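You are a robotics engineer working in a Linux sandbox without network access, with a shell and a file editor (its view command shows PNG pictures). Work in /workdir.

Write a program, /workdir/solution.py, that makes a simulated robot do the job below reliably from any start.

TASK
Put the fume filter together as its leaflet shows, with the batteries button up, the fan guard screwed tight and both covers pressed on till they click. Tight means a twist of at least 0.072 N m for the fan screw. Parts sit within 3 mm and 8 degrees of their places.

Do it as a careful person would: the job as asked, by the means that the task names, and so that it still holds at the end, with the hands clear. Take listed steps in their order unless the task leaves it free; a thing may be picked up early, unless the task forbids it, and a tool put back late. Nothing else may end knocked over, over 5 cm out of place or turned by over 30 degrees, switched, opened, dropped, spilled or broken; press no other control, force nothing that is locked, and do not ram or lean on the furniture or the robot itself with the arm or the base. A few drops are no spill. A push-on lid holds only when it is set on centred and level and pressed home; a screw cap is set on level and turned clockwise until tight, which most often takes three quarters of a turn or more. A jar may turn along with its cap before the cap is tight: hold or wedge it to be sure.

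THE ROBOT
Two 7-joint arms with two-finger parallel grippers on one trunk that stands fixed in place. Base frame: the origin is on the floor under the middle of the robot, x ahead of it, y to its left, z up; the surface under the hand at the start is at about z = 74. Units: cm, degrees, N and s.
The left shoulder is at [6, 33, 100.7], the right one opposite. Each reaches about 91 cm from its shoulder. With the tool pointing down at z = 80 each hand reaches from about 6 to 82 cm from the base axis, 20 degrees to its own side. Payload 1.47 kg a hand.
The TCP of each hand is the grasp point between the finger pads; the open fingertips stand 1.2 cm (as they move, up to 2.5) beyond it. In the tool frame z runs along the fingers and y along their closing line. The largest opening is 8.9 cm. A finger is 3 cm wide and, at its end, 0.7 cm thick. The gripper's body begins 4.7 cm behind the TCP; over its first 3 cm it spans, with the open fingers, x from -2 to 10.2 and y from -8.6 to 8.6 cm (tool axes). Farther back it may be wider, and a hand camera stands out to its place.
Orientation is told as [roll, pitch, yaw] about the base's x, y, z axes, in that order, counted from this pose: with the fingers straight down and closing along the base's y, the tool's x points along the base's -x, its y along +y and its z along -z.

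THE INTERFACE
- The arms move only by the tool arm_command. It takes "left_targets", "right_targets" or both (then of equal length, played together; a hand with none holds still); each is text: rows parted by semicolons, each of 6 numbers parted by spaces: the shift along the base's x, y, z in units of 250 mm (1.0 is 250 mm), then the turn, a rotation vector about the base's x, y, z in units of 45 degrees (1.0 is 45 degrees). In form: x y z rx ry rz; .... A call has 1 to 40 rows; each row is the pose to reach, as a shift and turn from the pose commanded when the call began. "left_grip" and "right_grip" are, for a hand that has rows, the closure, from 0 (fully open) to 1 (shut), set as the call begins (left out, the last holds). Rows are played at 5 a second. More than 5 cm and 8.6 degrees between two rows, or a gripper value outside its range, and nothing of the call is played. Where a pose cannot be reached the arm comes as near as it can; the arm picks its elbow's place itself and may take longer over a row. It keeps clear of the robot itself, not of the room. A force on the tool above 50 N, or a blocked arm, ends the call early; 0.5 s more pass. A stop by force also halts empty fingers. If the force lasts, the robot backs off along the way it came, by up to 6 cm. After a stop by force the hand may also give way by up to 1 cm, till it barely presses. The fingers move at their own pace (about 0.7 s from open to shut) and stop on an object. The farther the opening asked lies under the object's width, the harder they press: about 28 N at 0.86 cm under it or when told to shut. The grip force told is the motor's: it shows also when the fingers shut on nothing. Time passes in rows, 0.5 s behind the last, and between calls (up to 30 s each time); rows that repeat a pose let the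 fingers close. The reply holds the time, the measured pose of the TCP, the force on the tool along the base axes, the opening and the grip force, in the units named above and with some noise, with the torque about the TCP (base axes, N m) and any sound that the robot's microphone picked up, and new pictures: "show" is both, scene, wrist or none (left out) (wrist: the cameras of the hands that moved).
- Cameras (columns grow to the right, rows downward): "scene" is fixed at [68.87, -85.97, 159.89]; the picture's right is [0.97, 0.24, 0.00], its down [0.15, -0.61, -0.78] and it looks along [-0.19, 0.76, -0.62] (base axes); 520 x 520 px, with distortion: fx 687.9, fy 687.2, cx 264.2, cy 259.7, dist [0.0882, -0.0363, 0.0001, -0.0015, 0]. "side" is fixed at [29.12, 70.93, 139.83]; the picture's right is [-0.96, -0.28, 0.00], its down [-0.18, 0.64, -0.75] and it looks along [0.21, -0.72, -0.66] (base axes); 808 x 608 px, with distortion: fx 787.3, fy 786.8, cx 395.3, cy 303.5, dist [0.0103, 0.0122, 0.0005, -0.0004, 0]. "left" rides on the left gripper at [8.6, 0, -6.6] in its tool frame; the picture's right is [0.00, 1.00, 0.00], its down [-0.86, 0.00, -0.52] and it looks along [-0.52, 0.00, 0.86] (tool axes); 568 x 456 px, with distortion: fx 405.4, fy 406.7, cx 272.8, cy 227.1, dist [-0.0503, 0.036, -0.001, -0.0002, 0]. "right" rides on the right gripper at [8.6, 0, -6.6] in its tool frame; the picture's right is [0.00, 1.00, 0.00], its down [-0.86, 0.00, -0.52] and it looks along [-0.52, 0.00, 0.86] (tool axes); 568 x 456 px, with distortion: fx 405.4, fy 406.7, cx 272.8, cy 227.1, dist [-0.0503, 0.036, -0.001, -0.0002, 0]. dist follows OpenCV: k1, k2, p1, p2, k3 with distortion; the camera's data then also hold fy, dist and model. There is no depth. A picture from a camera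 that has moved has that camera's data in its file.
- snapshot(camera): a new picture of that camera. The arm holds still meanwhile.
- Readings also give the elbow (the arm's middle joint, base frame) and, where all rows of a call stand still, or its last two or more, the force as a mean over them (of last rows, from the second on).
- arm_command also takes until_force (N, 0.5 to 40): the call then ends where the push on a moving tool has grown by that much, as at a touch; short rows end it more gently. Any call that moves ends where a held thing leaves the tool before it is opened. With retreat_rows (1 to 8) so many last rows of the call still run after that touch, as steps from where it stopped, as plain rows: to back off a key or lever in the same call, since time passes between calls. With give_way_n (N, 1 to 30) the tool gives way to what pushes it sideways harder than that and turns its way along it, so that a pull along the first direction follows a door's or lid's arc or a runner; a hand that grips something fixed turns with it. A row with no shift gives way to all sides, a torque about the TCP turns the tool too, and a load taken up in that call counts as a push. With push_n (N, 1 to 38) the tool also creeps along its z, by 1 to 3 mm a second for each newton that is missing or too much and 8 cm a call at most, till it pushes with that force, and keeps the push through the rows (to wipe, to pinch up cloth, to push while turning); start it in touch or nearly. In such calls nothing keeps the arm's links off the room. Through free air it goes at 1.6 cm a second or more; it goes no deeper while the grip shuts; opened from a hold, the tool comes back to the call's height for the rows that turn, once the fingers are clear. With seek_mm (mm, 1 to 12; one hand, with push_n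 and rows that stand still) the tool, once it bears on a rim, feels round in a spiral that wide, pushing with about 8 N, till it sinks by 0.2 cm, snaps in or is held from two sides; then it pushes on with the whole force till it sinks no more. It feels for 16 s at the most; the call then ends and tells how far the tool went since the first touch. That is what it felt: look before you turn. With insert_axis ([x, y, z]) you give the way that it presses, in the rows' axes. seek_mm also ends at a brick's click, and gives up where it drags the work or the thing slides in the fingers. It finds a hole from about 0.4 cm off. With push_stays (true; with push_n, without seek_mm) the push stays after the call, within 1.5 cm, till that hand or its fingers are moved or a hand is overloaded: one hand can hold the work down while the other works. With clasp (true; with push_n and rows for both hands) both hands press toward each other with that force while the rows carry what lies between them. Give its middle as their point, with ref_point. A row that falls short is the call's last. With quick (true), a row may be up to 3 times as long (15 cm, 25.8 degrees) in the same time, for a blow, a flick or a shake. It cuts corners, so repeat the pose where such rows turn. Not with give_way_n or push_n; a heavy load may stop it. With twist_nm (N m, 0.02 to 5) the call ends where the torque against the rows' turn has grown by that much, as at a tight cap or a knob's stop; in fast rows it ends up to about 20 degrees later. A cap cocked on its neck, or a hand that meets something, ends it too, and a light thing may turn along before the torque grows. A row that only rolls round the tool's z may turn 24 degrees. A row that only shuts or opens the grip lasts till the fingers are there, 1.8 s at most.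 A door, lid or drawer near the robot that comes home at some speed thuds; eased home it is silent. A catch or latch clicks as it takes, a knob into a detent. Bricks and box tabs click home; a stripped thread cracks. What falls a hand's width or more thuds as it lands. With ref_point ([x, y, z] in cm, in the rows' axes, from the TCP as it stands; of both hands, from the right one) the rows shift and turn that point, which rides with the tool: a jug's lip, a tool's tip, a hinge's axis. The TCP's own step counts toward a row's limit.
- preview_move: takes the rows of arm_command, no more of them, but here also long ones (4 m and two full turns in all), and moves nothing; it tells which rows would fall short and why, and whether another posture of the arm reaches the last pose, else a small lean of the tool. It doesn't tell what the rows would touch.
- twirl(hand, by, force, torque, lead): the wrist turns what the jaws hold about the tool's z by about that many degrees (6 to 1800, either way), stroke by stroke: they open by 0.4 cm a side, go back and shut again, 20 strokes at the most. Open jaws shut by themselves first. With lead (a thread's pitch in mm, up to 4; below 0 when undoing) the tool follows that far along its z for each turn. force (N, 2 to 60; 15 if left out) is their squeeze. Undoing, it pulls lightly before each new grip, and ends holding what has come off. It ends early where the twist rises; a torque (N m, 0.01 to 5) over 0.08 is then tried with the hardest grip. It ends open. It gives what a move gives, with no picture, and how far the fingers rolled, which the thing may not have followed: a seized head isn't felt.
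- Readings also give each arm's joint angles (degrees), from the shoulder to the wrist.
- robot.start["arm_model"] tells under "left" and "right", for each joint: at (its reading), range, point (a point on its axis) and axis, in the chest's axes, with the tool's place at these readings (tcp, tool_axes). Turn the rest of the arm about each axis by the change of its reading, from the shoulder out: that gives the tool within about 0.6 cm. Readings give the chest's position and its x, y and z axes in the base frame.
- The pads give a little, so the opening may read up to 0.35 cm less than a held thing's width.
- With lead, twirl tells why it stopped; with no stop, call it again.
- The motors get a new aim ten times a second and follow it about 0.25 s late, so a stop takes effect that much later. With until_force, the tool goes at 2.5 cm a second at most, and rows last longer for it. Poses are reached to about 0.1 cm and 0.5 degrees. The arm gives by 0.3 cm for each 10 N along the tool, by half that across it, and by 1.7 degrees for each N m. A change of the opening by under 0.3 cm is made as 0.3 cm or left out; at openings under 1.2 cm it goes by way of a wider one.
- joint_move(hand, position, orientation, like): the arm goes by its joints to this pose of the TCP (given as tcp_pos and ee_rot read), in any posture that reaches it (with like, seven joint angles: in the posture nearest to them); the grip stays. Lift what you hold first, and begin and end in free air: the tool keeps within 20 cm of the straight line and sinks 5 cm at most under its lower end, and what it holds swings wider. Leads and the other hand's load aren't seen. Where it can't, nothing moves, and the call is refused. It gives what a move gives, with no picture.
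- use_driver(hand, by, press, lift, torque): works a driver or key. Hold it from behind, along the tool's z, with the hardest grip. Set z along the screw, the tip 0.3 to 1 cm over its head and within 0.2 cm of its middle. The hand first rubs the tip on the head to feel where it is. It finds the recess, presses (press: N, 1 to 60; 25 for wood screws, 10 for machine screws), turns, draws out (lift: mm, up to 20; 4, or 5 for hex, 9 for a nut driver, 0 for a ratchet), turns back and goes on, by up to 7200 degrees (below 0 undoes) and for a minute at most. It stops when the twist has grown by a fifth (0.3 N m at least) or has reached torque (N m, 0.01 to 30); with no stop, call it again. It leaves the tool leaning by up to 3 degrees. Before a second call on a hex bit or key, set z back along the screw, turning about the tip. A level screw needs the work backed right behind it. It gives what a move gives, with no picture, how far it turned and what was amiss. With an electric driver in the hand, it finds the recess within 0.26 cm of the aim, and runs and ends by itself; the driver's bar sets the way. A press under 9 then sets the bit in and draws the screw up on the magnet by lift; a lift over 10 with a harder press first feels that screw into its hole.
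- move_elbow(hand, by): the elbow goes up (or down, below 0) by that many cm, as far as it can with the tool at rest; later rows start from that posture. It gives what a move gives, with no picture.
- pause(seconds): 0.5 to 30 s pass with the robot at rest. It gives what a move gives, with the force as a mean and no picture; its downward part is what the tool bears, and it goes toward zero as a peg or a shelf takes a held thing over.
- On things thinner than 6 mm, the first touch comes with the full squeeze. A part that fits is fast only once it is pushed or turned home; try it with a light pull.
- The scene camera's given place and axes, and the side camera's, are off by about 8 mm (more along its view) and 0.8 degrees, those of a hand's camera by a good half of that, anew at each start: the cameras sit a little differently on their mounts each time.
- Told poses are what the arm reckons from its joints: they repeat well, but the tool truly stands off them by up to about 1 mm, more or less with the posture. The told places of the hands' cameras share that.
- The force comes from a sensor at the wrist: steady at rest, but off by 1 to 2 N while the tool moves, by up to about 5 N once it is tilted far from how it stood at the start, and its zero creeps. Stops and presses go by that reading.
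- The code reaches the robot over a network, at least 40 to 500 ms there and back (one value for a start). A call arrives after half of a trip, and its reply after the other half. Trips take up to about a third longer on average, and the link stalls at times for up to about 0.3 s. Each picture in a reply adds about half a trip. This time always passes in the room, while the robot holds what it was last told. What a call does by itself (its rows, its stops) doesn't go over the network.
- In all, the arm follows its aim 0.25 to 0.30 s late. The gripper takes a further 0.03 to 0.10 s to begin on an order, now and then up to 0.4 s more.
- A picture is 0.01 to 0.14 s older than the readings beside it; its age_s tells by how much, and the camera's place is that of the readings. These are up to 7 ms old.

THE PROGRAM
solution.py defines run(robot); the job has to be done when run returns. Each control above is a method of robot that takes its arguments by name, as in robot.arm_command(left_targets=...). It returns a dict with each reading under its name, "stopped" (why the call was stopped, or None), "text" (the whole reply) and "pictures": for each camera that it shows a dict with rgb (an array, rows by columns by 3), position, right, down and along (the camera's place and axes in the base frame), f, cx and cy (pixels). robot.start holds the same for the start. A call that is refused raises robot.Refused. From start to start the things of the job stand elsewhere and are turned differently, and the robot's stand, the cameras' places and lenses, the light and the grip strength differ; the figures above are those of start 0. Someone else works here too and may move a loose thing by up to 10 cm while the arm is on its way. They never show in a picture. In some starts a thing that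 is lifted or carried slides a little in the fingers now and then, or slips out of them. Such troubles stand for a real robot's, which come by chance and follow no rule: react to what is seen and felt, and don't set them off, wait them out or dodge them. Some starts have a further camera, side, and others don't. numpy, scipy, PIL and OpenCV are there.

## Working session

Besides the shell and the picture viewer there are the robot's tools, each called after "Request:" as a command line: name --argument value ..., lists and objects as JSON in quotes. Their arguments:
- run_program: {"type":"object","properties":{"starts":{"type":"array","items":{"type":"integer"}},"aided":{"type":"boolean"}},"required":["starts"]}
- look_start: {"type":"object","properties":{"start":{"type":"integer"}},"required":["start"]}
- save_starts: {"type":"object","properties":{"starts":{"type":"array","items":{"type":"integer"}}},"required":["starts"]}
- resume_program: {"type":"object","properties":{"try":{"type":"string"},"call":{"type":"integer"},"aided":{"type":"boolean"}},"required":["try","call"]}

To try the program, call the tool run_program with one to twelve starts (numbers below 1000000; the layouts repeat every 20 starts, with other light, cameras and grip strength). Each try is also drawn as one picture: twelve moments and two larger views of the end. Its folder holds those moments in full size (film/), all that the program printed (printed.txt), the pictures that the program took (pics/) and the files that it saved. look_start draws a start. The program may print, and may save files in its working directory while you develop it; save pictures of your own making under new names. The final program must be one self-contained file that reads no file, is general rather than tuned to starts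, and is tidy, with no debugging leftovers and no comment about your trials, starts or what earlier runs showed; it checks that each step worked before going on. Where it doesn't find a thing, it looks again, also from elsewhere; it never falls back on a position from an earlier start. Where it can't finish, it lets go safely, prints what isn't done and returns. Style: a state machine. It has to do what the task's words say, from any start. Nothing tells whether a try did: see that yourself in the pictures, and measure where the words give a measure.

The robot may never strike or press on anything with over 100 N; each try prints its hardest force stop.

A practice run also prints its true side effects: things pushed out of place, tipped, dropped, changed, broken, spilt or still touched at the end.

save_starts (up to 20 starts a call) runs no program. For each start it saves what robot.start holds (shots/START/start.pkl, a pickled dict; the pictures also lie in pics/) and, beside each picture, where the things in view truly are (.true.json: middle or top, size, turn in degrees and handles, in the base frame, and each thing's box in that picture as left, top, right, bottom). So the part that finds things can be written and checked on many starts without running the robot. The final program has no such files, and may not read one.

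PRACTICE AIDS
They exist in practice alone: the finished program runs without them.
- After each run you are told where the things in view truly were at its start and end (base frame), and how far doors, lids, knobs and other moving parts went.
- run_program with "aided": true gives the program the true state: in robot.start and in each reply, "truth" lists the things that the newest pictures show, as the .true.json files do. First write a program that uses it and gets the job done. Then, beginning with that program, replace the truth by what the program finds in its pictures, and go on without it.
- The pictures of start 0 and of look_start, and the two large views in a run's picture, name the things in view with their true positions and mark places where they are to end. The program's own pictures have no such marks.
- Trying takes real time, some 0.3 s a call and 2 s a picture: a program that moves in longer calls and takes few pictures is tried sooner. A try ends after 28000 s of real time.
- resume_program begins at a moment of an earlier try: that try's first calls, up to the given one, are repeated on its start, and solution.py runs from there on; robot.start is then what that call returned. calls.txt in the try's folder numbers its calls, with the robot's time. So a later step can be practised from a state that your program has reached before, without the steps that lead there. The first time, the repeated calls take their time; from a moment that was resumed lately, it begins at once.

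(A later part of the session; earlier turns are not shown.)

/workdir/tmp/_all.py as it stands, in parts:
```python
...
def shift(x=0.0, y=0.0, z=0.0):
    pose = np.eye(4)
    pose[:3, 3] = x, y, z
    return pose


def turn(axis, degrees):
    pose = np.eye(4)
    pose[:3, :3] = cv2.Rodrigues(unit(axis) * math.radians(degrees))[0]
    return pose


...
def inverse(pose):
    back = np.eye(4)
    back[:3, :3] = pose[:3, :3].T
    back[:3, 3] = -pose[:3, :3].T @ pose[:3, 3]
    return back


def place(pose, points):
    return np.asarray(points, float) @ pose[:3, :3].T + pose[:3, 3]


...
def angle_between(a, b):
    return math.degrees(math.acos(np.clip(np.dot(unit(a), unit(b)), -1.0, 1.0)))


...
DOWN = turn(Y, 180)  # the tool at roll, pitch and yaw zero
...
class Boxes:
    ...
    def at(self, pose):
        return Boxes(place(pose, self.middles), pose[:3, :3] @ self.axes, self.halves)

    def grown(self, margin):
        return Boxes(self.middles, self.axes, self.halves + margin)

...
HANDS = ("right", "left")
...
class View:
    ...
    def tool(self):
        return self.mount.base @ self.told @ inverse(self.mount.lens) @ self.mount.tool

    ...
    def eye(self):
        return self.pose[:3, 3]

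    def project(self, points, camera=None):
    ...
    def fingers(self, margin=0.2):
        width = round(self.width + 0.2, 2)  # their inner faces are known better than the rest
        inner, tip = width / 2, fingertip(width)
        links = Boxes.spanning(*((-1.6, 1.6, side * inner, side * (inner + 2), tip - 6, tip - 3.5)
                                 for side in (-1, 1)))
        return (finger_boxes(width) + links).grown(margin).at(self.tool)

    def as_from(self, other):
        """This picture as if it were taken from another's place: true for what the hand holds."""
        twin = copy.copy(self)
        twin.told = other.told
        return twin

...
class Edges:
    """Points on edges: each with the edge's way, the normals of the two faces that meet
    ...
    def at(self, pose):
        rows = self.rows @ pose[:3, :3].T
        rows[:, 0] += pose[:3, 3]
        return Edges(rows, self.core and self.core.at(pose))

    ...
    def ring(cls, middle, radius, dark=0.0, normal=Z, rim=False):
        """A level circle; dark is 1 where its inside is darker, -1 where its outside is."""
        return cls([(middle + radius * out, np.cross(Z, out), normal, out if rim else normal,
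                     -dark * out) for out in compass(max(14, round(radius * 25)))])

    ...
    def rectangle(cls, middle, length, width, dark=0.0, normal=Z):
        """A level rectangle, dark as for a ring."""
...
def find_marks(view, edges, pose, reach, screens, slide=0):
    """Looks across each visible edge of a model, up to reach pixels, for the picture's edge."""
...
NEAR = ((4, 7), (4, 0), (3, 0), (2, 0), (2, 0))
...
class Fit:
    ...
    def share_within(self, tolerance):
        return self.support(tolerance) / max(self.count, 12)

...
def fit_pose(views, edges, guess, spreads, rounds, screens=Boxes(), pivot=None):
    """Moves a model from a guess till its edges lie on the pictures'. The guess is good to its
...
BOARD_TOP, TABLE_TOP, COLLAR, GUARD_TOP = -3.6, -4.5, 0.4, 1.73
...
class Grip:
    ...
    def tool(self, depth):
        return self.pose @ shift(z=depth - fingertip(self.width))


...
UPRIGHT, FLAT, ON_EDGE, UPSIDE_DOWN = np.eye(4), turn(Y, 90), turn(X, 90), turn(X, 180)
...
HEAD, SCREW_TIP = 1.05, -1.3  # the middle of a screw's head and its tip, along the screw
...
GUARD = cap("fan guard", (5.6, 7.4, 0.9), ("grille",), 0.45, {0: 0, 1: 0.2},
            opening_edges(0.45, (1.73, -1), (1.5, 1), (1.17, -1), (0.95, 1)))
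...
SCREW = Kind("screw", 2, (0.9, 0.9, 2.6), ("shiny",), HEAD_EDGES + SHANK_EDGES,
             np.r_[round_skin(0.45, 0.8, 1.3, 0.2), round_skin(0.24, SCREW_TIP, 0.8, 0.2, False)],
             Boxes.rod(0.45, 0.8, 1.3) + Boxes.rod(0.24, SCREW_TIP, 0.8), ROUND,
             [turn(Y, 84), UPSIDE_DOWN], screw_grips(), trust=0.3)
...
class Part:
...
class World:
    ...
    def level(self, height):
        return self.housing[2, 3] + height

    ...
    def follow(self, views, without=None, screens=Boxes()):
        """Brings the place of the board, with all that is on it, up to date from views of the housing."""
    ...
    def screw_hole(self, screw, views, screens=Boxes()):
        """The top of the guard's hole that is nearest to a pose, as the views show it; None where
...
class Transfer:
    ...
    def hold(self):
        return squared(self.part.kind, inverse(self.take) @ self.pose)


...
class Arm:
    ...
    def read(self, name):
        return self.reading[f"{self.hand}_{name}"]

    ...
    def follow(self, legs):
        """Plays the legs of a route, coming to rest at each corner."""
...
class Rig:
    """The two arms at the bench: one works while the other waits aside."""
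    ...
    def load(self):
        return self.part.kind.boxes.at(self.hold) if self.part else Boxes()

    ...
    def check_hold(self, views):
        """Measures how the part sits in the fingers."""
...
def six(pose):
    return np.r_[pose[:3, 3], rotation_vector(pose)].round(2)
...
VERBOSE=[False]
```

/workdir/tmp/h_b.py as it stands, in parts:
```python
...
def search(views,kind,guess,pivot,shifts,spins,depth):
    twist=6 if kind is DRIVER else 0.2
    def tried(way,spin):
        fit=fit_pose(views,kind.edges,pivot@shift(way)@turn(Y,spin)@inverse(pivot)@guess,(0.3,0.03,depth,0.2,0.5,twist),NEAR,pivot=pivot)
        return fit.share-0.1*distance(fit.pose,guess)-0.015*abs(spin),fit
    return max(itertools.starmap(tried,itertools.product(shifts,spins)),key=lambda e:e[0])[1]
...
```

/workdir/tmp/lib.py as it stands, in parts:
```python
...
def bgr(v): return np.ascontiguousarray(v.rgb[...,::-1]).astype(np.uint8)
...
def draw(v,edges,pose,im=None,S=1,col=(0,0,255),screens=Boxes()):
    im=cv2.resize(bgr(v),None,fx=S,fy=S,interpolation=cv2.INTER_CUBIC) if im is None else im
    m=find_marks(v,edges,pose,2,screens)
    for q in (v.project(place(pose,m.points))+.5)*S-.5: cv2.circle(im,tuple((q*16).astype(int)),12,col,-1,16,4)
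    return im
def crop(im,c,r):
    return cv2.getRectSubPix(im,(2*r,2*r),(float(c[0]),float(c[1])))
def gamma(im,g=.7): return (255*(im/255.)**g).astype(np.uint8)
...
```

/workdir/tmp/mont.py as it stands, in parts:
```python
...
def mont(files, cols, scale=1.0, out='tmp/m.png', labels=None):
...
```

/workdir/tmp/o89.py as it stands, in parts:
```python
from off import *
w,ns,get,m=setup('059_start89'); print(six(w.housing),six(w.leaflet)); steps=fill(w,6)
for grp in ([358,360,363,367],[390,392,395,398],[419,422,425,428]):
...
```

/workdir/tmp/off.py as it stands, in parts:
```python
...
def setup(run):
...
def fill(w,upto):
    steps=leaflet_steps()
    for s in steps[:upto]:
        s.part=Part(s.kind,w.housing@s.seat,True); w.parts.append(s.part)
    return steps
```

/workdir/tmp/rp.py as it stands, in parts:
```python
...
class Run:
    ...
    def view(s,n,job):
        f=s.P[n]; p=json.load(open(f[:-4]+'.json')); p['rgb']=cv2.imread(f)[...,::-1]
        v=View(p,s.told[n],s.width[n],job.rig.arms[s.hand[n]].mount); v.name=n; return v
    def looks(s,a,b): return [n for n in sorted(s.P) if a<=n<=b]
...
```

```bash
cd /workdir; cat > tmp/o88.py <<'EOF'
from off import *
import _all
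w,ns,get,m=setup('059_start88'); print(six(w.housing)); steps=fill(w,8)
for h in HANDS: print(h,six(m[h].camera),six(m[h].tool),six(m[h].base))
class A: width=0.87
rig=Rig.__new__(Rig); rig.world=w; rig.arm=A(); rig.part=Part(SCREW,np.eye(4))
g=[g for g in SCREW.grips if g.fits and g.tilt<1][0]; rig.hold=inverse(g.tool(0.27)); print('hold0',six(rig.hold))
_all.VERBOSE[0]=True; T=[]
for a,b in ((506,508),(559,561),(612,614)):
    va,vb=get(a,0.87),get(b,0.87); print('tool',six(vb.tool@inverse(DOWN)), 'tilt',angle_between(vb.tool[:3,2],-Z))
    before=rig.hold.copy()
    rig.check_hold([va.as_from(vb),vb]); load=rig.load.at(vb.tool).grown(.1)
    print('  axis in tool',rig.hold[:3,2],'tip',place(rig.hold,SCREW_TIP*Z),'head',place(rig.hold,HEAD*Z))
    w.follow([vb],rig.part,load); hole=w.screw_hole(w.housing@steps[8].seat,[vb],load); print('  hole',hole)
    for v in (va,vb):
        im=draw(v,SCREW.edges,v.tool@rig.hold,S=6); c=(v.project(place(v.tool@rig.hold,[0,0,0]))+.5)*6
        T.append(crop(cv2.resize(bgr(v),None,fx=6,fy=6,interpolation=cv2.INTER_CUBIC),c,250)[:,125:375]); T.append(crop(im,c,250)[:,125:375])
mont(T,6,1,'/workdir/tmp/m.png')
EOF
cd tmp; python3 o88.py
```

```text
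[ 51.53  -2.45  78.54   0.     0.03 -89.97]
right [-0.35 -0.46  0.73  0.25  0.   -0.06] [ 0.    0.01 -0.   -0.01 -0.   -0.01] [ 0. -0.  0.  0.  0.  0.]
left [ 0.21 -0.39 -0.72  0.32  0.03  0.04] [-0.01  0.01 -0.01  0.01  0.    0.01] [ 0.08  0.05  0.09 -0.01  0.03 -0.01]
hold0 [  0.     0.     3.26   0.   180.     0.  ]
tool [48.81 -7.78 85.81  0.14  0.03 60.09] tilt 0.1384843006028106
hold screw [-0.156 -0.133  3.253] [ 7.51 -0.23  0.01] [-0.156 -0.133 -0.008] 0.47 72
  axis in tool [ 0.004  0.131 -0.991] tip [-0.162 -0.302  4.542] head [-0.152  0.005  2.212]
housing [-0.18 -0.04 -0.   -0.   -0.    0.42] 0.76 412
guard [ 0.   -0.    0.02  0.13  0.05  0.33] 0.91 246
  hole [48.832 -7.808 80.28 ]
tool [49.21 -8.04 85.77 12.32  5.22 59.96] tilt 12.77554127493503
hold screw [-0.101 -0.057  3.257] [-4.3   1.92  0.34] [0.056 0.075 0.004] 0.65 96
  axis in tool [-0.03   0.056 -0.998] tip [-0.062 -0.13   4.555] head [-0.132  0.001  2.209]
housing [-0.04 -0.04  0.    0.    0.   -0.33] 0.78 406
guard [ 0.01  0.    0.02  0.03 -0.02 -0.1 ] 0.91 259
  hole [48.762 -7.738 80.285]
tool [49.44 -8.13 85.62 22.65 11.16 58.95] tilt 24.128544277109313
hold screw [-0.103 -0.053  3.256] [-0.51  0.98  0.07] [-0.002  0.004 -0.002] 0.62 92
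  axis in tool [-0.047  0.047 -0.998] tip [-0.042 -0.114  4.553] head [-0.152 -0.004  2.208]
housing [-0.11 -0.01 -0.    0.    0.   -0.45] 0.65 380
guard [ 0.02 -0.01  0.03  0.11 -0.03 -0.08] 0.91 255
  hole [48.698 -7.626 80.297]
```

View /workdir/tmp/m.png

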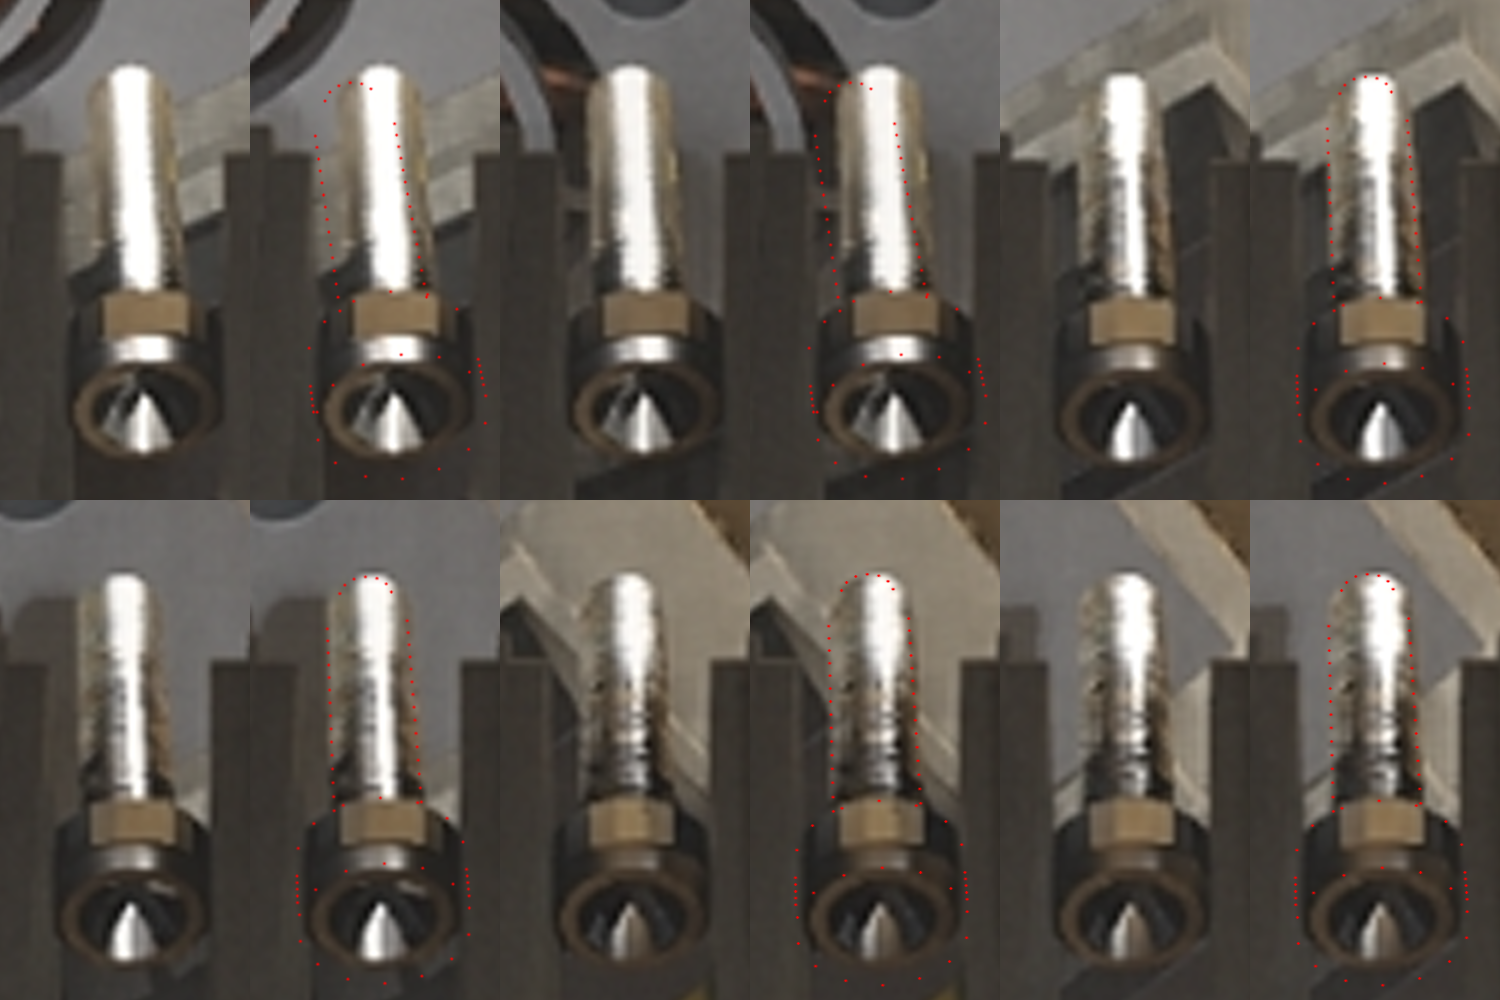

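```bash
cd /workdir; cat > tmp/hs.py <<'EOF'
import glob,re,numpy as np,os
rows=[]
for f in sorted(glob.glob('/workdir/runs/0[3-5]*/log.txt')):
    L=open(f).read().splitlines(); n=0
    for i,l in enumerate(L):
        m=re.match(r'  #(\d+)',l)
        if m:
            n=int(m.group(1)); w=re.search(r' w=([\d.]+)',l); width=float(w.group(1)) if w else width if 'width' in dir() else 0
        if l.startswith('hold screw'):
            v=[np.array(x.split(),float) for x in re.findall(r'\[(.*?)\]',l)]; share=float(l.split()[-2])
            pecks=0;end=''
            for k in L[i+1:]:
                if k.startswith('peck'): pecks+=1
                if k.startswith(('hold','==','TROUBLE')): end=k[:28]; break
            rows.append((f.split('/')[-2],n,v[0],v[1],share,pecks,end,width))
above=[r for r in rows if abs(r[2][0])<.6 and r[2][2]>2.9]
other=[r for r in rows if not(abs(r[2][0])<.6 and r[2][2]>2.9)]
print(len(above),len(other))
for name,R in (('above',above),('other',other)):
    a=np.array([r[3][0] if name=='above' else np.linalg.norm(r[3]) for r in R]); print(name,np.percentile(np.abs(a),[50,75,90,95,99]).round(1),'pecks',np.bincount([r[5] for r in R]))
for r in above:
    if abs(r[3][0])>3 or r[5]>0: print(*r)
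EOF
python3 tmp/hs.py; du -sh runs; ls runs/04*_start1*/pics 2>/dev/null | wc -l
```

```text
6.5G	runs
0Traceback (most recent call last):
  File "/workdir/tmp/hs.py", line 15, in <module>
    rows.append((f.split('/')[-2],n,v[0],v[1],share,pecks,end,width))
                                         ~^^^
IndexError: list index out of range
```

```bash
cd /workdir; sed -i "s/v=\[np.array(x.split(),float) for x in re.findall(r'\\\\\[(.\*?)\\\\\]',l)\];/v=[np.array(x.split(),float) for x in re.findall(r'\\\\[(.*?)\\\\]',l)]\n            if len(v)<3: continue\n           /" tmp/hs.py; python3 tmp/hs.py; for r in $(ls runs | cut -c1-3 | sort -u | tail -28); do echo -n "$r:$(ls runs/${r}_*/pics/*.png 2>/dev/null | wc -l)/$(ls runs/${r}_*/log.txt 2>/dev/null | wc -l) "; done
```

```text
255 197
above [0.5 1.5 2.6 3.4 6.3] pecks [234  10   4   1   3   1   2]
other [1.5 2.7 4.3 5.5 7.7] pecks [171   9   9   4   2   0   1   0   1]
045_start39 387 [-0.49  0.04  3.07] [-1.6   0.01  1.27] 0.3 1 == CHECK @401 screw setbacks 0.88
045_start39 417 [0.01 0.05 3.27] [-2.31 -1.5  -0.  ] 0.74 1 == CHECK @438 screw setbacks 0.88
045_start54 432 [0.1  0.01 3.28] [-0.09 -1.35 -0.  ] 0.67 4 == CHECK @472 screw setbacks 0.88
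046_start43 461 [ 0.01 -0.06  3.27] [ 3.34 -2.36  0.  ] 0.63 0 == CHECK @475 screw setbacks 0.92
046_start52 289 [-0.02  0.02  3.24] [-0.94 -0.36 -0.  ] 0.69 2 == CHECK @318 screw setbacks 0.92
050_start62 339 [-0.07 -0.08  3.19] [ 3.94 -1.58  0.08] 0.76 0 == CHECK @353 screw setbacks 0.92
050_start64 324 [-0.57  0.14  3.14] [-6.68 -0.    4.36] 0.47 1 == CHECK @338 screw setbacks 0.93
050_start75 306 [0.03 0.02 3.34] [-1.47  0.28  0.  ] 0.67 1 == CHECK @328 screw setbacks 0.87
050_start75 404 [0.01 0.06 3.35] [-3.68  2.16  0.11] 0.71 0 == CHECK @419 screw setbacks 0.92
050_start77 637 [-0.2  -0.02  3.32] [ 1.43 -1.35 -0.  ] 0.66 6 == CHECK @689 screw setbacks 0.88
053_start48 510 [-0.59  0.02  3.13] [-1.61 -0.01  1.04] 0.85 5 == CHECK @548 screw setbacks 0.88
053_start48 844 [-0.02  0.02  3.24] [-0.87 -2.09  0.  ] 0.52 2 == CHECK @870 screw setbacks 0.88
053_start67 319 [-0.53  0.15  3.17] [-8.19  0.02  5.38] 0.57 4 == CHECK @351 screw setbacks 0.88
053_start67 368 [0.05 0.01 3.2 ] [-0.59 -3.99 -0.  ] 0.89 1 == CHECK @389 screw setbacks 0.88
053_start68 463 [ 0.05 -0.1   3.19] [ 5.97 -0.4   0.  ] 0.71 0 == CHECK @477 screw setbacks 0.92
053_start72 319 [0.06 0.06 3.18] [-3.53 -0.9  -0.04] 0.69 0 == CHECK @334 screw setbacks 0.91
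055_start21 1110 [0.05 0.08 3.24] [-4.39  1.56  0.06] 0.75 0 == CHECK @1124 screw setback 0.93
055_start21 1206 [-0.03  0.06  3.14] [-3.17  1.9   0.1 ] 0.74 0 == CHECK @1221 screw setback 0.93
055_start23 605 [0.08 0.08 3.37] [-4.45  2.56  0.13] 0.7 0 == CHECK @619 screw setbacks 0.92
055_start24 539 [ 0.21 -0.01  3.31] [ 0.72 -0.09 -0.  ] 0.74 1 == CHECK @560 screw setbacks 0.88
055_start24 679 [0.24 0.03 3.26] [-1.31 -0.91  0.  ] 0.69 1 == CHECK @699 screw setbacks 0.88
056_start112 527 [0.05 0.06 3.22] [-3.75  2.1   0.12] 0.73 0 == CHECK @541 screw setbacks 0.91
056_start113 764 [0.06 0.01 3.17] [-0.27  2.29  0.  ] 0.58 2 == CHECK @792 screw setbacks 0.88
056_start113 920 [-0.59  0.07  3.31] [-3.41 -0.    1.81] 0.66 0 == CHECK @929 screw setbacks 0.88
056_start114 622 [ 0.21 -0.01  3.35] [ 0.6  -0.99 -0.  ] 0.62 1 == CHECK @642 screw setbacks 0.87
056_start114 862 [-0.09  0.03  3.4 ] [-1.16 -0.46  0.01] 0.54 2 == CHECK @889 screw setbacks 0.93
056_start117 1205 [ 0.04 -0.07  3.24] [ 3.71 -0.42  0.02] 0.68 0 == CHECK @1219 screw setback 0.92
057_start120 581 [ 0.12 -0.14  3.23] [ 8.2  -0.21  0.03] 0.54 3 == CHECK @615 screw setbacks 0.93
057_start128 728 [0.07 0.04 3.22] [-2.12  0.74  0.  ] 0.62 1 == CHECK @750 screw setbacks 0.91
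057_start130 739 [ 0.06 -0.07  3.29] [3.58 1.05 0.01] 0.74 0 == CHECK @753 screw setbacks 0.92
057_start131 598 [-0.19 -0.01  3.34] [ 0.14 -0.92 -0.  ] 0.83 6 == CHECK @654 screw setbacks 0.87
057_start135 719 [0.16 0.04 3.27] [-2.73 -1.35  0.  ] 0.75 4 == CHECK @762 screw setbacks 0.94
057_start138 900 [0.13 0.   3.29] [-0.58  2.37  0.  ] 0.8 1 == CHECK @922 screw setbacks 0.87
032:1549/8 033:2/1 034:7/1 035:890/4 036:1/0 037:1/0 038:1/0 039:5/1 040:2/1 041:1/1 042:247/1 043:5/1 044:98/1 045:719/4 046:1362/8 047:0/0 048:0/0 049:0/0 050:1762/10 051:7/0 052:3/0 053:1662/12 054:48/0 055:2339/6 056:2117/12 057:2699/8 058:1254/0 059:1384/0 
```

```bash
cd /workdir; nproc; cat > tmp/sds.py <<'EOF'
"""dataset of held-screw view pairs (first measurement after a grip)"""
from rp import *
out=[]
for name in sorted(os.path.basename(os.path.dirname(f)) for f in glob.glob('/workdir/runs/05[03567]*/log.txt')):
    try: R=Run(name)
    except Exception as e: print(name,e); continue
    n=0; looks=[]; start=None
    for i,l in enumerate(R.lines):
        m=re.match(r'  #(\d+)',l)
        if m: n=int(m.group(1))
        if ' look ' in l: looks.append(n)
        if l.startswith('=='): start=(n,l.split()[1]); first=True
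        if l.startswith('hold screw') and first and start[1]=='FIT':
            first=False; pecks=[]; end=''
            for k in R.lines[i+1:]:
                if k.startswith(('peck','aimed')): pecks.append(np.array(re.findall(r'\[(.*?)\]',k)[0].split(),float))
                if k.startswith(('hold','==','TROUBLE')): end=k[:10]; break
            try:
                job=R.job(start[0],'FIT'); V=[R.view(x,job) for x in looks[-2:]]
            except Exception as e: print(name,n,repr(e)[:80]); continue
            for v in V: v.rgb=v.rgb.astype(np.uint8); v.soft=None
            out.append(dict(name=name,n=n,hold=job.rig.hold,views=V,line=l,pecks=len(pecks)-1,end=end,rack=bool(job.detour),w=V[-1].width))
pickle.dump(out,open('/workdir/tmp/sds.pkl','wb')); print(len(out))
EOF
cd tmp; time python3 sds.py | tail -5; ls -la sds.pkl
```

```text
2
192
-rw-r--r-- 1 agent agent 298819844 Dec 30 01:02 sds.pkl
real	0m8.182s
user	0m5.788s
sys	0m0.764s
```

```bash
cd /workdir; cat > tmp/g89.py <<'EOF'
from off import *
w,ns,get,m=setup('059_start89'); steps=fill(w,6)
V=[get(n) for n in (358,360,363,367,370,372)]
pose=shift(39.5,4.68,w.level(BOARD_TOP)+.45)@turn(Z,29.5)@UPSIDE_DOWN
box=Edges.box(np.subtract(GUARD.size,(.04,.04,.07)))
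f=fit_pose(V,box,pose,(.3,.3,.1,1,1,3),NEAR); pose=f.pose; print(six(pose),f.share)
def sh(e,p=pose): 
    F=Fit(p,[find_marks(v,e,p,2,v.fingers()) for v in V]); return round(float(F.share_within(.7)),2)
for z in np.arange(-.1,.5,.05):
    rings=[Edges.ring(z*Z,r,d,-Z) for r,d in ((2.1,1),(1.73,-1),(1.5,1),(1.17,-1),(.95,1))]
    holes=Edges.ring(np.array([0,2.7,z]),.305,1,-Z)+Edges.ring(np.array([0,-2.7,z]),.305,1,-Z)
    print(round(z,2),[sh(r) for r in rings],sh(holes))
for t in np.arange(.25,.8,.05): print('wall x2',round(t,2),sh(Edges.rectangle(-.45*Z,5.6-t,7.4-t,1,-Z)))
T=[]
for v in (V[0],V[2],V[5]):
    c=(v.project(pose[:3,3])+.5)*2.5
    T+=[crop(gamma(cv2.resize(bgr(v),None,fx=2.5,fy=2.5,interpolation=cv2.INTER_CUBIC)),c,260)]
mont(T,3,1,'/workdir/tmp/m.png')
EOF
cd tmp; sed -i 's/fx=2.5,fy=2.5/fx=2.5,fy=2.5/' g89.py; python3 g89.py
```

```text
[ 39.46   4.64  75.38 174.1   45.67  -0.29] 0.79808843
-0.1 [0.36, 0.23, 0.19, 0.22, 0.22] 0.24
-0.05 [0.42, 0.25, 0.2, 0.23, 0.23] 0.36
0.0 [0.58, 0.3, 0.25, 0.3, 0.29] 0.57
0.05 [0.79, 0.36, 0.34, 0.35, 0.33] 0.76
0.1 [0.81, 0.43, 0.45, 0.47, 0.47] 0.77
0.15 [0.67, 0.52, 0.65, 0.67, 0.63] 0.54
0.2 [0.42, 0.68, 0.85, 0.87, 0.85] 0.37
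0.25 [0.32, 0.7, 0.8, 0.8, 0.77] 0.26
0.3 [0.3, 0.63, 0.62, 0.65, 0.58] 0.21
0.35 [0.29, 0.48, 0.41, 0.47, 0.42] 0.19
0.4 [0.28, 0.37, 0.36, 0.39, 0.35] 0.22
0.45 [0.26, 0.33, 0.32, 0.33, 0.31] 0.24
wall x2 0.25 0.01
wall x2 0.3 0.0
wall x2 0.35 0.0
wall x2 0.4 0.07
wall x2 0.45 0.37
wall x2 0.5 0.88
wall x2 0.55 0.74
wall x2 0.6 0.36
wall x2 0.65 0.06
wall x2 0.7 0.0
wall x2 0.75 0.03
```

View /workdir/tmp/m.png

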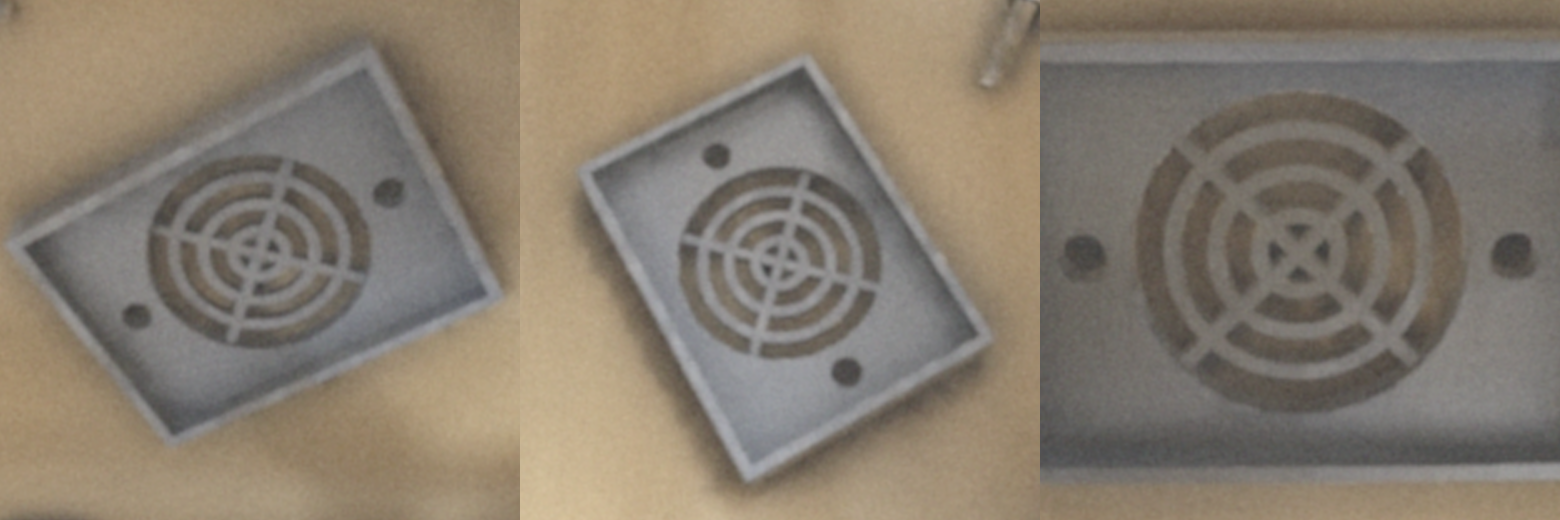

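```bash
cd /workdir; cat tmp/ed.py; cat > tmp/sv.py <<'EOF'
from off import *
D=pickle.load(open('/workdir/tmp/sds.pkl','rb'))
w,ns,get,m=setup('059_start88'); g=[g for g in SCREW.grips if g.fits and g.tilt<1][0]
for a,b in ((506,508),(559,561),(612,614)): D.append(dict(name='88',n=b,hold=inverse(g.tool(.27)),views=[get(a,.87),get(b,.87)],pecks=9,end='fail',rack=False,w=.87))
R=[]
for d in D:
    if d['rack'] or abs(d['hold'][2,2])<.98: continue
    va,vb=d['views']
    for v in (va,vb): v.rgb=v.rgb.astype(np.float32); v.soft=cv2.GaussianBlur(v.rgb,(0,0),1.0)
    V=[va.as_from(vb),vb]; tool=vb.tool; head=tool@d['hold']@shift(z=HEAD); F=[]
    for lean,along in itertools.product((0,-3,3,-6,6,-9,9,-12,12),(0,-.2,.2)):
        start=head@shift(*along*X)@turn(X,lean)@shift(z=-HEAD)
        f=fit_pose(V,SCREW.edges,start,(0.15,0.02,0.02,3,2,0.1),NEAR[1:],pivot=head); h=inverse(tool)@f.pose
        F.append((lean,along,float(f.share_within(1.3)),float(f.share),np.degrees(np.arcsin(h[1,2])),*place(h,SCREW_TIP*Z)[:2]))
    R.append({k:d[k] for k in ('name','n','pecks','end','w')}|{'F':np.array(F)})
    d['views']=None
pickle.dump(R,open('/workdir/tmp/sv.pkl','wb'))
EOF
cd tmp; time python3 sv.py; cat > sv2.py <<'EOF'
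import pickle,numpy as np
np.set_printoptions(precision=2,suppress=True)
R=pickle.load(open('sv.pkl','rb')); print(len(R))
for r in sorted(R,key=lambda r:r['w']):
    F=r['F']; o=F[np.isin(F[:,0],(0,6,-6,12,-12))]; old=o[(o[:,2]-.004*abs(o[:,0])-.4*abs(o[:,1])).argmax()]
    new=F[(F[:,2]-.015*abs(F[:,4])-.4*abs(F[:,1])).argmax()]
    if abs(old[4])>2.5 or r['pecks'] or np.abs(old[5:]-new[5:]).max()>.04: print(r['name'],r['n'],'w',r['w'],'pecks',r['pecks'],'old',old[2:],'new',new[2:],'zero',F[0,2:])
EOF
python3 sv2.py
```

```text
def sub(f,a,b,n=1):
    p='/workdir/src/'+f; s=open(p).read(); assert s.count(a)>=1,(f,a); open(p,'w').write(s.replace(a,b,n))
def between(f,a,z,b):
    """replace from the start of a up to (not including) z"""
    p='/workdir/src/'+f; s=open(p).read(); i=s.index(a); j=s.index(z,i+1) if z else len(s); open(p,'w').write(s[:i]+b+s[j:])
106
050_start75 306 w 0.87 pecks 1 old [ 0.77  0.67 -1.47  0.04  0.05] new [ 0.88  0.67 -1.74  0.04  0.06] zero [ 0.77  0.67 -1.47  0.04  0.05]
056_start114 622 w 0.87 pecks 1 old [ 0.78  0.62  0.6   0.18 -0.02] new [ 0.76  0.53 -1.04  0.11  0.04] zero [ 0.68  0.56  0.53 -0.01 -0.02]
057_start131 598 w 0.87 pecks 6 old [ 0.92  0.83  0.14 -0.21 -0.01] new [ 0.93  0.84  0.05 -0.21 -0.01] zero [ 0.92  0.83  0.14 -0.21 -0.01]
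057_start138 900 w 0.87 pecks 1 old [ 0.84  0.8  -0.58  0.19  0.02] new [ 0.92  0.78 -0.02  0.2   0.  ] zero [ 0.84  0.8  -0.58  0.19  0.02]
88 508 w 0.87 pecks 9 old [ 0.63  0.47  7.51 -0.16 -0.3 ] new [ 0.81  0.73  3.17 -0.07 -0.13] zero [ 0.46  0.33 -1.1  -0.02  0.05]
88 561 w 0.87 pecks 9 old [ 0.89  0.67  2.36 -0.07 -0.1 ] new [ 0.89  0.67  2.36 -0.07 -0.1 ] zero [ 0.89  0.67  2.36 -0.07 -0.1 ]
88 614 w 0.87 pecks 9 old [ 0.75  0.63  1.17 -0.09 -0.05] new [ 0.75  0.63  1.17 -0.09 -0.05] zero [ 0.75  0.63  1.17 -0.09 -0.05]
050_start77 637 w 0.88 pecks 6 old [ 0.76  0.66  1.43 -0.23 -0.05] new [ 0.81  0.66  2.94  0.15 -0.1 ] zero [ 0.66  0.55  1.97  0.04 -0.07]
053_start48 844 w 0.88 pecks 2 old [ 0.7   0.52 -0.87 -0.06  0.04] new [ 0.7   0.52 -0.87 -0.06  0.04] zero [ 0.7   0.52 -0.87 -0.06  0.04]
053_start50 437 w 0.88 pecks 0 old [ 0.8   0.77  2.68  0.07 -0.11] new [ 0.81  0.76  1.63  0.06 -0.08] zero [ 0.8   0.77  2.68  0.07 -0.11]
053_start67 368 w 0.88 pecks 1 old [ 0.92  0.89 -0.59 -0.04  0.02] new [ 0.84  0.79 -0.76 -0.04  0.03] zero [ 0.84  0.77 -0.68 -0.04  0.03]
055_start24 539 w 0.88 pecks 1 old [ 0.81  0.74  0.72  0.21 -0.02] new [ 0.81  0.74  0.72  0.21 -0.02] zero [ 0.67  0.54  1.14  0.09 -0.03]
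055_start24 679 w 0.88 pecks 1 old [ 0.91  0.69 -1.31  0.22  0.06] new [ 0.91  0.69 -1.31  0.22  0.06] zero [ 0.66  0.57 -1.11  0.04  0.04]
056_start107 815 w 0.88 pecks 0 old [ 0.91  0.84 -2.6   0.05  0.1 ] new [ 0.91  0.84 -2.6   0.05  0.1 ] zero [ 0.91  0.84 -2.6   0.05  0.1 ]
056_start113 764 w 0.88 pecks 2 old [ 0.74  0.58 -0.27  0.12  0.01] new [ 0.77  0.66  0.63  0.13 -0.01] zero [ 0.74  0.58 -0.27  0.12  0.01]
053_start72 319 w 0.91 pecks 0 old [ 0.83  0.69 -3.53  0.04  0.14] new [ 0.82  0.68 -2.8   0.04  0.12] zero [ 0.76  0.63 -2.49  0.04  0.11]
056_start112 527 w 0.91 pecks 0 old [ 0.79  0.73 -3.75  0.1   0.14] new [ 0.78  0.66 -0.9   0.02  0.06] zero [ 0.74  0.64 -2.62  0.01  0.11]
057_start128 728 w 0.91 pecks 1 old [ 0.84  0.62 -2.12  0.09  0.08] new [ 0.84  0.62 -2.12  0.09  0.08] zero [ 0.84  0.62 -2.12  0.09  0.08]
050_start62 339 w 0.92 pecks 0 old [ 0.78  0.76  3.94 -0.11 -0.17] new [ 0.82  0.79  3.63 -0.11 -0.16] zero [ 0.72  0.68  2.91 -0.12 -0.14]
050_start67 667 w 0.92 pecks 0 old [ 0.81  0.72 -2.89 -0.01  0.12] new [ 0.84  0.75 -3.23 -0.01  0.13] zero [ 0.81  0.72 -2.89 -0.01  0.12]
050_start75 404 w 0.92 pecks 0 old [ 0.84  0.71 -3.68  0.05  0.14] new [ 0.86  0.75 -3.21  0.05  0.13] zero [ 0.79  0.68 -2.27  0.07  0.1 ]
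053_start59 390 w 0.92 pecks 0 old [ 0.91  0.88  2.56  0.03 -0.11] new [ 0.91  0.88  2.56  0.03 -0.11] zero [ 0.91  0.88  2.56  0.03 -0.11]
053_start68 463 w 0.92 pecks 0 old [ 0.8   0.71  5.97  0.05 -0.24] new [ 0.84  0.72  5.45  0.04 -0.22] zero [ 0.47  0.34  1.    0.07 -0.03]
055_start23 605 w 0.92 pecks 0 old [ 0.82  0.7  -4.45  0.13  0.18] new [ 0.82  0.7  -4.45  0.13  0.18] zero [ 0.5   0.36 -0.85  0.04  0.05]
056_start117 853 w 0.92 pecks 0 old [ 0.49  0.42  0.77  0.03 -0.04] new [ 0.87  0.77  3.7   0.19 -0.14] zero [ 0.49  0.42  0.77  0.03 -0.04]
056_start117 1205 w 0.92 pecks 0 old [ 0.76  0.68  3.71  0.03 -0.15] new [ 0.78  0.69  3.53  0.02 -0.14] zero [ 0.52  0.4  -0.96  0.08  0.02]
057_start130 739 w 0.92 pecks 0 old [ 0.82  0.74  3.58  0.09 -0.15] new [ 0.83  0.77  3.68  0.09 -0.16] zero [ 0.82  0.74  3.58  0.09 -0.15]
057_start139 966 w 0.92 pecks 0 old [ 0.92  0.86  2.82  0.01 -0.13] new [ 0.92  0.86  2.82  0.01 -0.13] zero [ 0.92  0.86  2.82  0.01 -0.13]
055_start21 1110 w 0.93 pecks 0 old [ 0.89  0.75 -4.39  0.08  0.18] new [ 0.89  0.75 -4.39  0.08  0.18] zero [ 0.84  0.71 -4.21  0.08  0.18]
055_start21 1206 w 0.93 pecks 0 old [ 0.89  0.74 -3.17  0.01  0.13] new [ 0.89  0.74 -3.17  0.01  0.13] zero [ 0.82  0.72 -2.66  0.01  0.12]
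056_start114 862 w 0.93 pecks 2 old [ 0.76  0.54 -1.16 -0.09  0.06] new [ 0.76  0.54 -1.16 -0.09  0.06] zero [ 0.76  0.54 -1.16 -0.09  0.06]
057_start120 581 w 0.93 pecks 3 old [ 0.68  0.54  8.2   0.11 -0.32] new [ 0.74  0.62  3.8   0.08 -0.15] zero [ 0.4   0.32 -0.8  -0.01  0.04]
057_start135 719 w 0.94 pecks 4 old [ 0.86  0.75 -2.73  0.13  0.11] new [ 0.79  0.68 -2.88  0.13  0.11] zero [ 0.77  0.66 -1.74 -0.12  0.07]
055_start24 785 w 3.12 pecks -1 old [ 0.09  0.09  0.58  0.3  -0.01] new [ 0.09  0.09  0.24  0.31 -0.01] zero [0.05 0.05 0.16 0.01 0.01]
057_start120 894 w 3.13 pecks -1 old [0.1  0.09 1.08 0.11 0.  ] new [0.1  0.09 0.34 0.12 0.03] zero [ 0.04  0.03  0.32 -0.24  0.03]
055_start23 987 w 3.16 pecks -1 old [ 0.11  0.1   0.18 -0.36 -0.03] new [ 0.11  0.1   0.18 -0.36 -0.03] zero [ 0.06  0.04  0.87 -0.06 -0.05]
056_start107 1044 w 3.16 pecks -1 old [0.12 0.1  0.56 0.26 0.01] new [ 0.12  0.12  0.27 -0.62 -0.02] zero [ 0.05  0.05  1.22 -0.06 -0.08]
056_start113 1071 w 3.16 pecks -1 old [ 0.08  0.08  0.94 -0.43 -0.06] new [ 0.08  0.07  0.74  0.38 -0.06] zero [ 0.02  0.01  0.85 -0.11 -0.09]
057_start130 898 w 3.16 pecks -1 old [ 0.15  0.13 -0.    0.33 -0.06] new [ 0.15  0.13 -0.    0.33 -0.06] zero [ 0.09  0.08  0.36 -0.03 -0.06]
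056_start117 1405 w 3.17 pecks -1 old [ 0.11  0.1  -0.17 -0.76 -0.02] new [ 0.12  0.06 -0.32 -0.73 -0.02] zero [ 0.06  0.05  0.38 -0.43 -0.05]
056_start117 1484 w 3.17 pecks -1 old [ 0.12  0.1   1.67 -0.12 -0.15] new [ 0.16  0.14 -2.04  0.31  0.04] zero [ 0.12  0.1   1.67 -0.12 -0.15]
055_start26 1020 w 3.31 pecks -1 old [ 0.13  0.1   0.57  0.31 -0.04] new [ 0.13  0.1   0.57  0.31 -0.04] zero [ 0.13  0.1   0.57  0.31 -0.04]
053_start62 550 w 3.32 pecks -1 old [ 0.23  0.19  1.51  0.19 -0.09] new [ 0.17  0.15 -1.8  -0.05  0.04] zero [ 0.14  0.12  1.17 -0.12 -0.08]
053_start68 534 w 3.32 pecks -1 old [ 0.16  0.13  1.48 -0.14 -0.07] new [ 0.24  0.2   1.27  0.12 -0.06] zero [ 0.16  0.13  1.48 -0.14 -0.07]
053_start48 915 w 3.33 pecks -1 old [ 0.02  0.02  0.11 -0.25 -0.  ] new [ 0.02  0.02  0.11 -0.25 -0.  ] zero [ 0.02  0.02  0.11 -0.25 -0.  ]
053_start50 619 w 3.33 pecks -1 old [ 0.04  0.04 -7.35 -0.45  0.31] new [ 0.02  0.01 -0.47 -0.37  0.03] zero [ 0.02  0.01 -0.47 -0.37  0.03]
057_start138 1172 w 3.34 pecks -1 old [  0.18   0.15 -12.59  -0.     0.52] new [0.08 0.07 0.26 0.06 0.  ] zero [0.08 0.07 0.26 0.06 0.  ]
050_start77 724 w 3.35 pecks -1 old [ 0.06  0.05 -7.23 -0.13  0.29] new [ 0.03  0.02  0.06 -0.13 -0.01] zero [ 0.03  0.02  0.06 -0.13 -0.01]
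055_start23 1084 w 3.35 pecks -1 old [ 0.06  0.05  0.65  0.06 -0.06] new [ 0.06  0.05  0.65  0.06 -0.06] zero [ 0.06  0.05  0.65  0.06 -0.06]
056_start114 1079 w 3.35 pecks -1 old [ 0.01  0.01 -0.95 -0.01  0.05] new [ 0.01  0.01 -0.95 -0.01  0.05] zero [ 0.01  0.01 -0.95 -0.01  0.05]
057_start128 979 w 3.35 pecks -1 old [ 0.07  0.05 -6.34 -0.04  0.27] new [ 0.04  0.03  0.01 -0.09  0.01] zero [ 0.04  0.03  0.01 -0.09  0.01]
057_start129 924 w 3.35 pecks -1 old [ 0.08  0.06  0.08 -0.02 -0.  ] new [ 0.08  0.06  0.08 -0.02 -0.  ] zero [ 0.08  0.06  0.08 -0.02 -0.  ]
050_start69 453 w 3.36 pecks -1 old [ 0.05  0.05  0.2   0.05 -0.01] new [ 0.05  0.05  0.2   0.05 -0.01] zero [ 0.05  0.05  0.2   0.05 -0.01]
050_start75 454 w 3.36 pecks -1 old [ 0.09  0.08  7.13  0.13 -0.29] new [ 0.04  0.04  0.76  0.12 -0.03] zero [ 0.04  0.04  0.76  0.12 -0.03]
053_start47 443 w 3.36 pecks -1 old [ 0.2   0.15  5.21 -0.15 -0.22] new [ 0.2   0.15  5.21 -0.15 -0.22] zero [ 0.13  0.11 -1.7  -0.08  0.08]
053_start59 541 w 3.36 pecks -1 old [ 0.18  0.14 11.38 -0.06 -0.45] new [ 0.13  0.1   0.79 -0.   -0.02] zero [ 0.13  0.1   0.79 -0.   -0.02]
053_start72 487 w 3.36 pecks -1 old [ 0.18  0.14 -4.57 -0.28  0.19] new [ 0.16  0.13 -0.54 -0.26  0.02] zero [ 0.16  0.13 -0.54 -0.26  0.02]
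056_start112 795 w 3.36 pecks -1 old [ 0.06  0.04 -1.21 -0.06  0.06] new [ 0.06  0.04 -1.21 -0.06  0.06] zero [ 0.06  0.04 -1.21 -0.06  0.06]
056_start113 1179 w 3.36 pecks -1 old [ 0.07  0.06  5.09 -0.07 -0.22] new [ 0.03  0.02  0.56  0.01 -0.03] zero [ 0.03  0.02  0.56  0.01 -0.03]
057_start139 1492 w 3.36 pecks -1 old [  0.12   0.09 -13.2    0.04   0.52] new [ 0.03  0.02  1.31 -0.   -0.07] zero [ 0.03  0.02  1.31 -0.   -0.07]
050_start62 482 w 3.37 pecks -1 old [ 0.23  0.2  10.6  -0.08 -0.41] new [ 0.19  0.15  2.27 -0.02 -0.07] zero [ 0.13  0.12 -0.14 -0.03  0.03]
050_start67 717 w 3.37 pecks -1 old [ 0.03  0.02  2.88 -0.01 -0.12] new [ 0.03  0.02  2.88 -0.01 -0.12] zero [ 0.03  0.02  2.88 -0.01 -0.12]
053_start67 543 w 3.37 pecks -1 old [  0.15   0.13 -15.46  -0.02   0.64] new [ 0.06  0.05 -0.83 -0.09  0.04] zero [ 0.06  0.05 -0.83 -0.09  0.04]
055_start22 974 w 3.37 pecks -1 old [ 0.1   0.07  1.63  0.   -0.11] new [ 0.1   0.07  1.63  0.   -0.11] zero [ 0.1   0.07  1.63  0.   -0.11]
057_start135 1176 w 3.38 pecks -1 old [ 0.03  0.02 -1.25  0.06  0.06] new [ 0.03  0.02 -1.25  0.06  0.06] zero [ 0.03  0.02 -1.25  0.06  0.06]
050_start60 580 w 3.39 pecks -1 old [ 0.04  0.04  1.    0.01 -0.07] new [ 0.04  0.04  1.    0.01 -0.07] zero [ 0.04  0.04  1.    0.01 -0.07]
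050_start64 412 w 3.51 pecks -1 old [ 0.04  0.04  0.24 -0.31 -0.03] new [ 0.04  0.04  0.24 -0.31 -0.03] zero [ 0.04  0.04  0.24 -0.31 -0.03]
real	0m34.661s
user	0m34.418s
sys	0m0.222s
```

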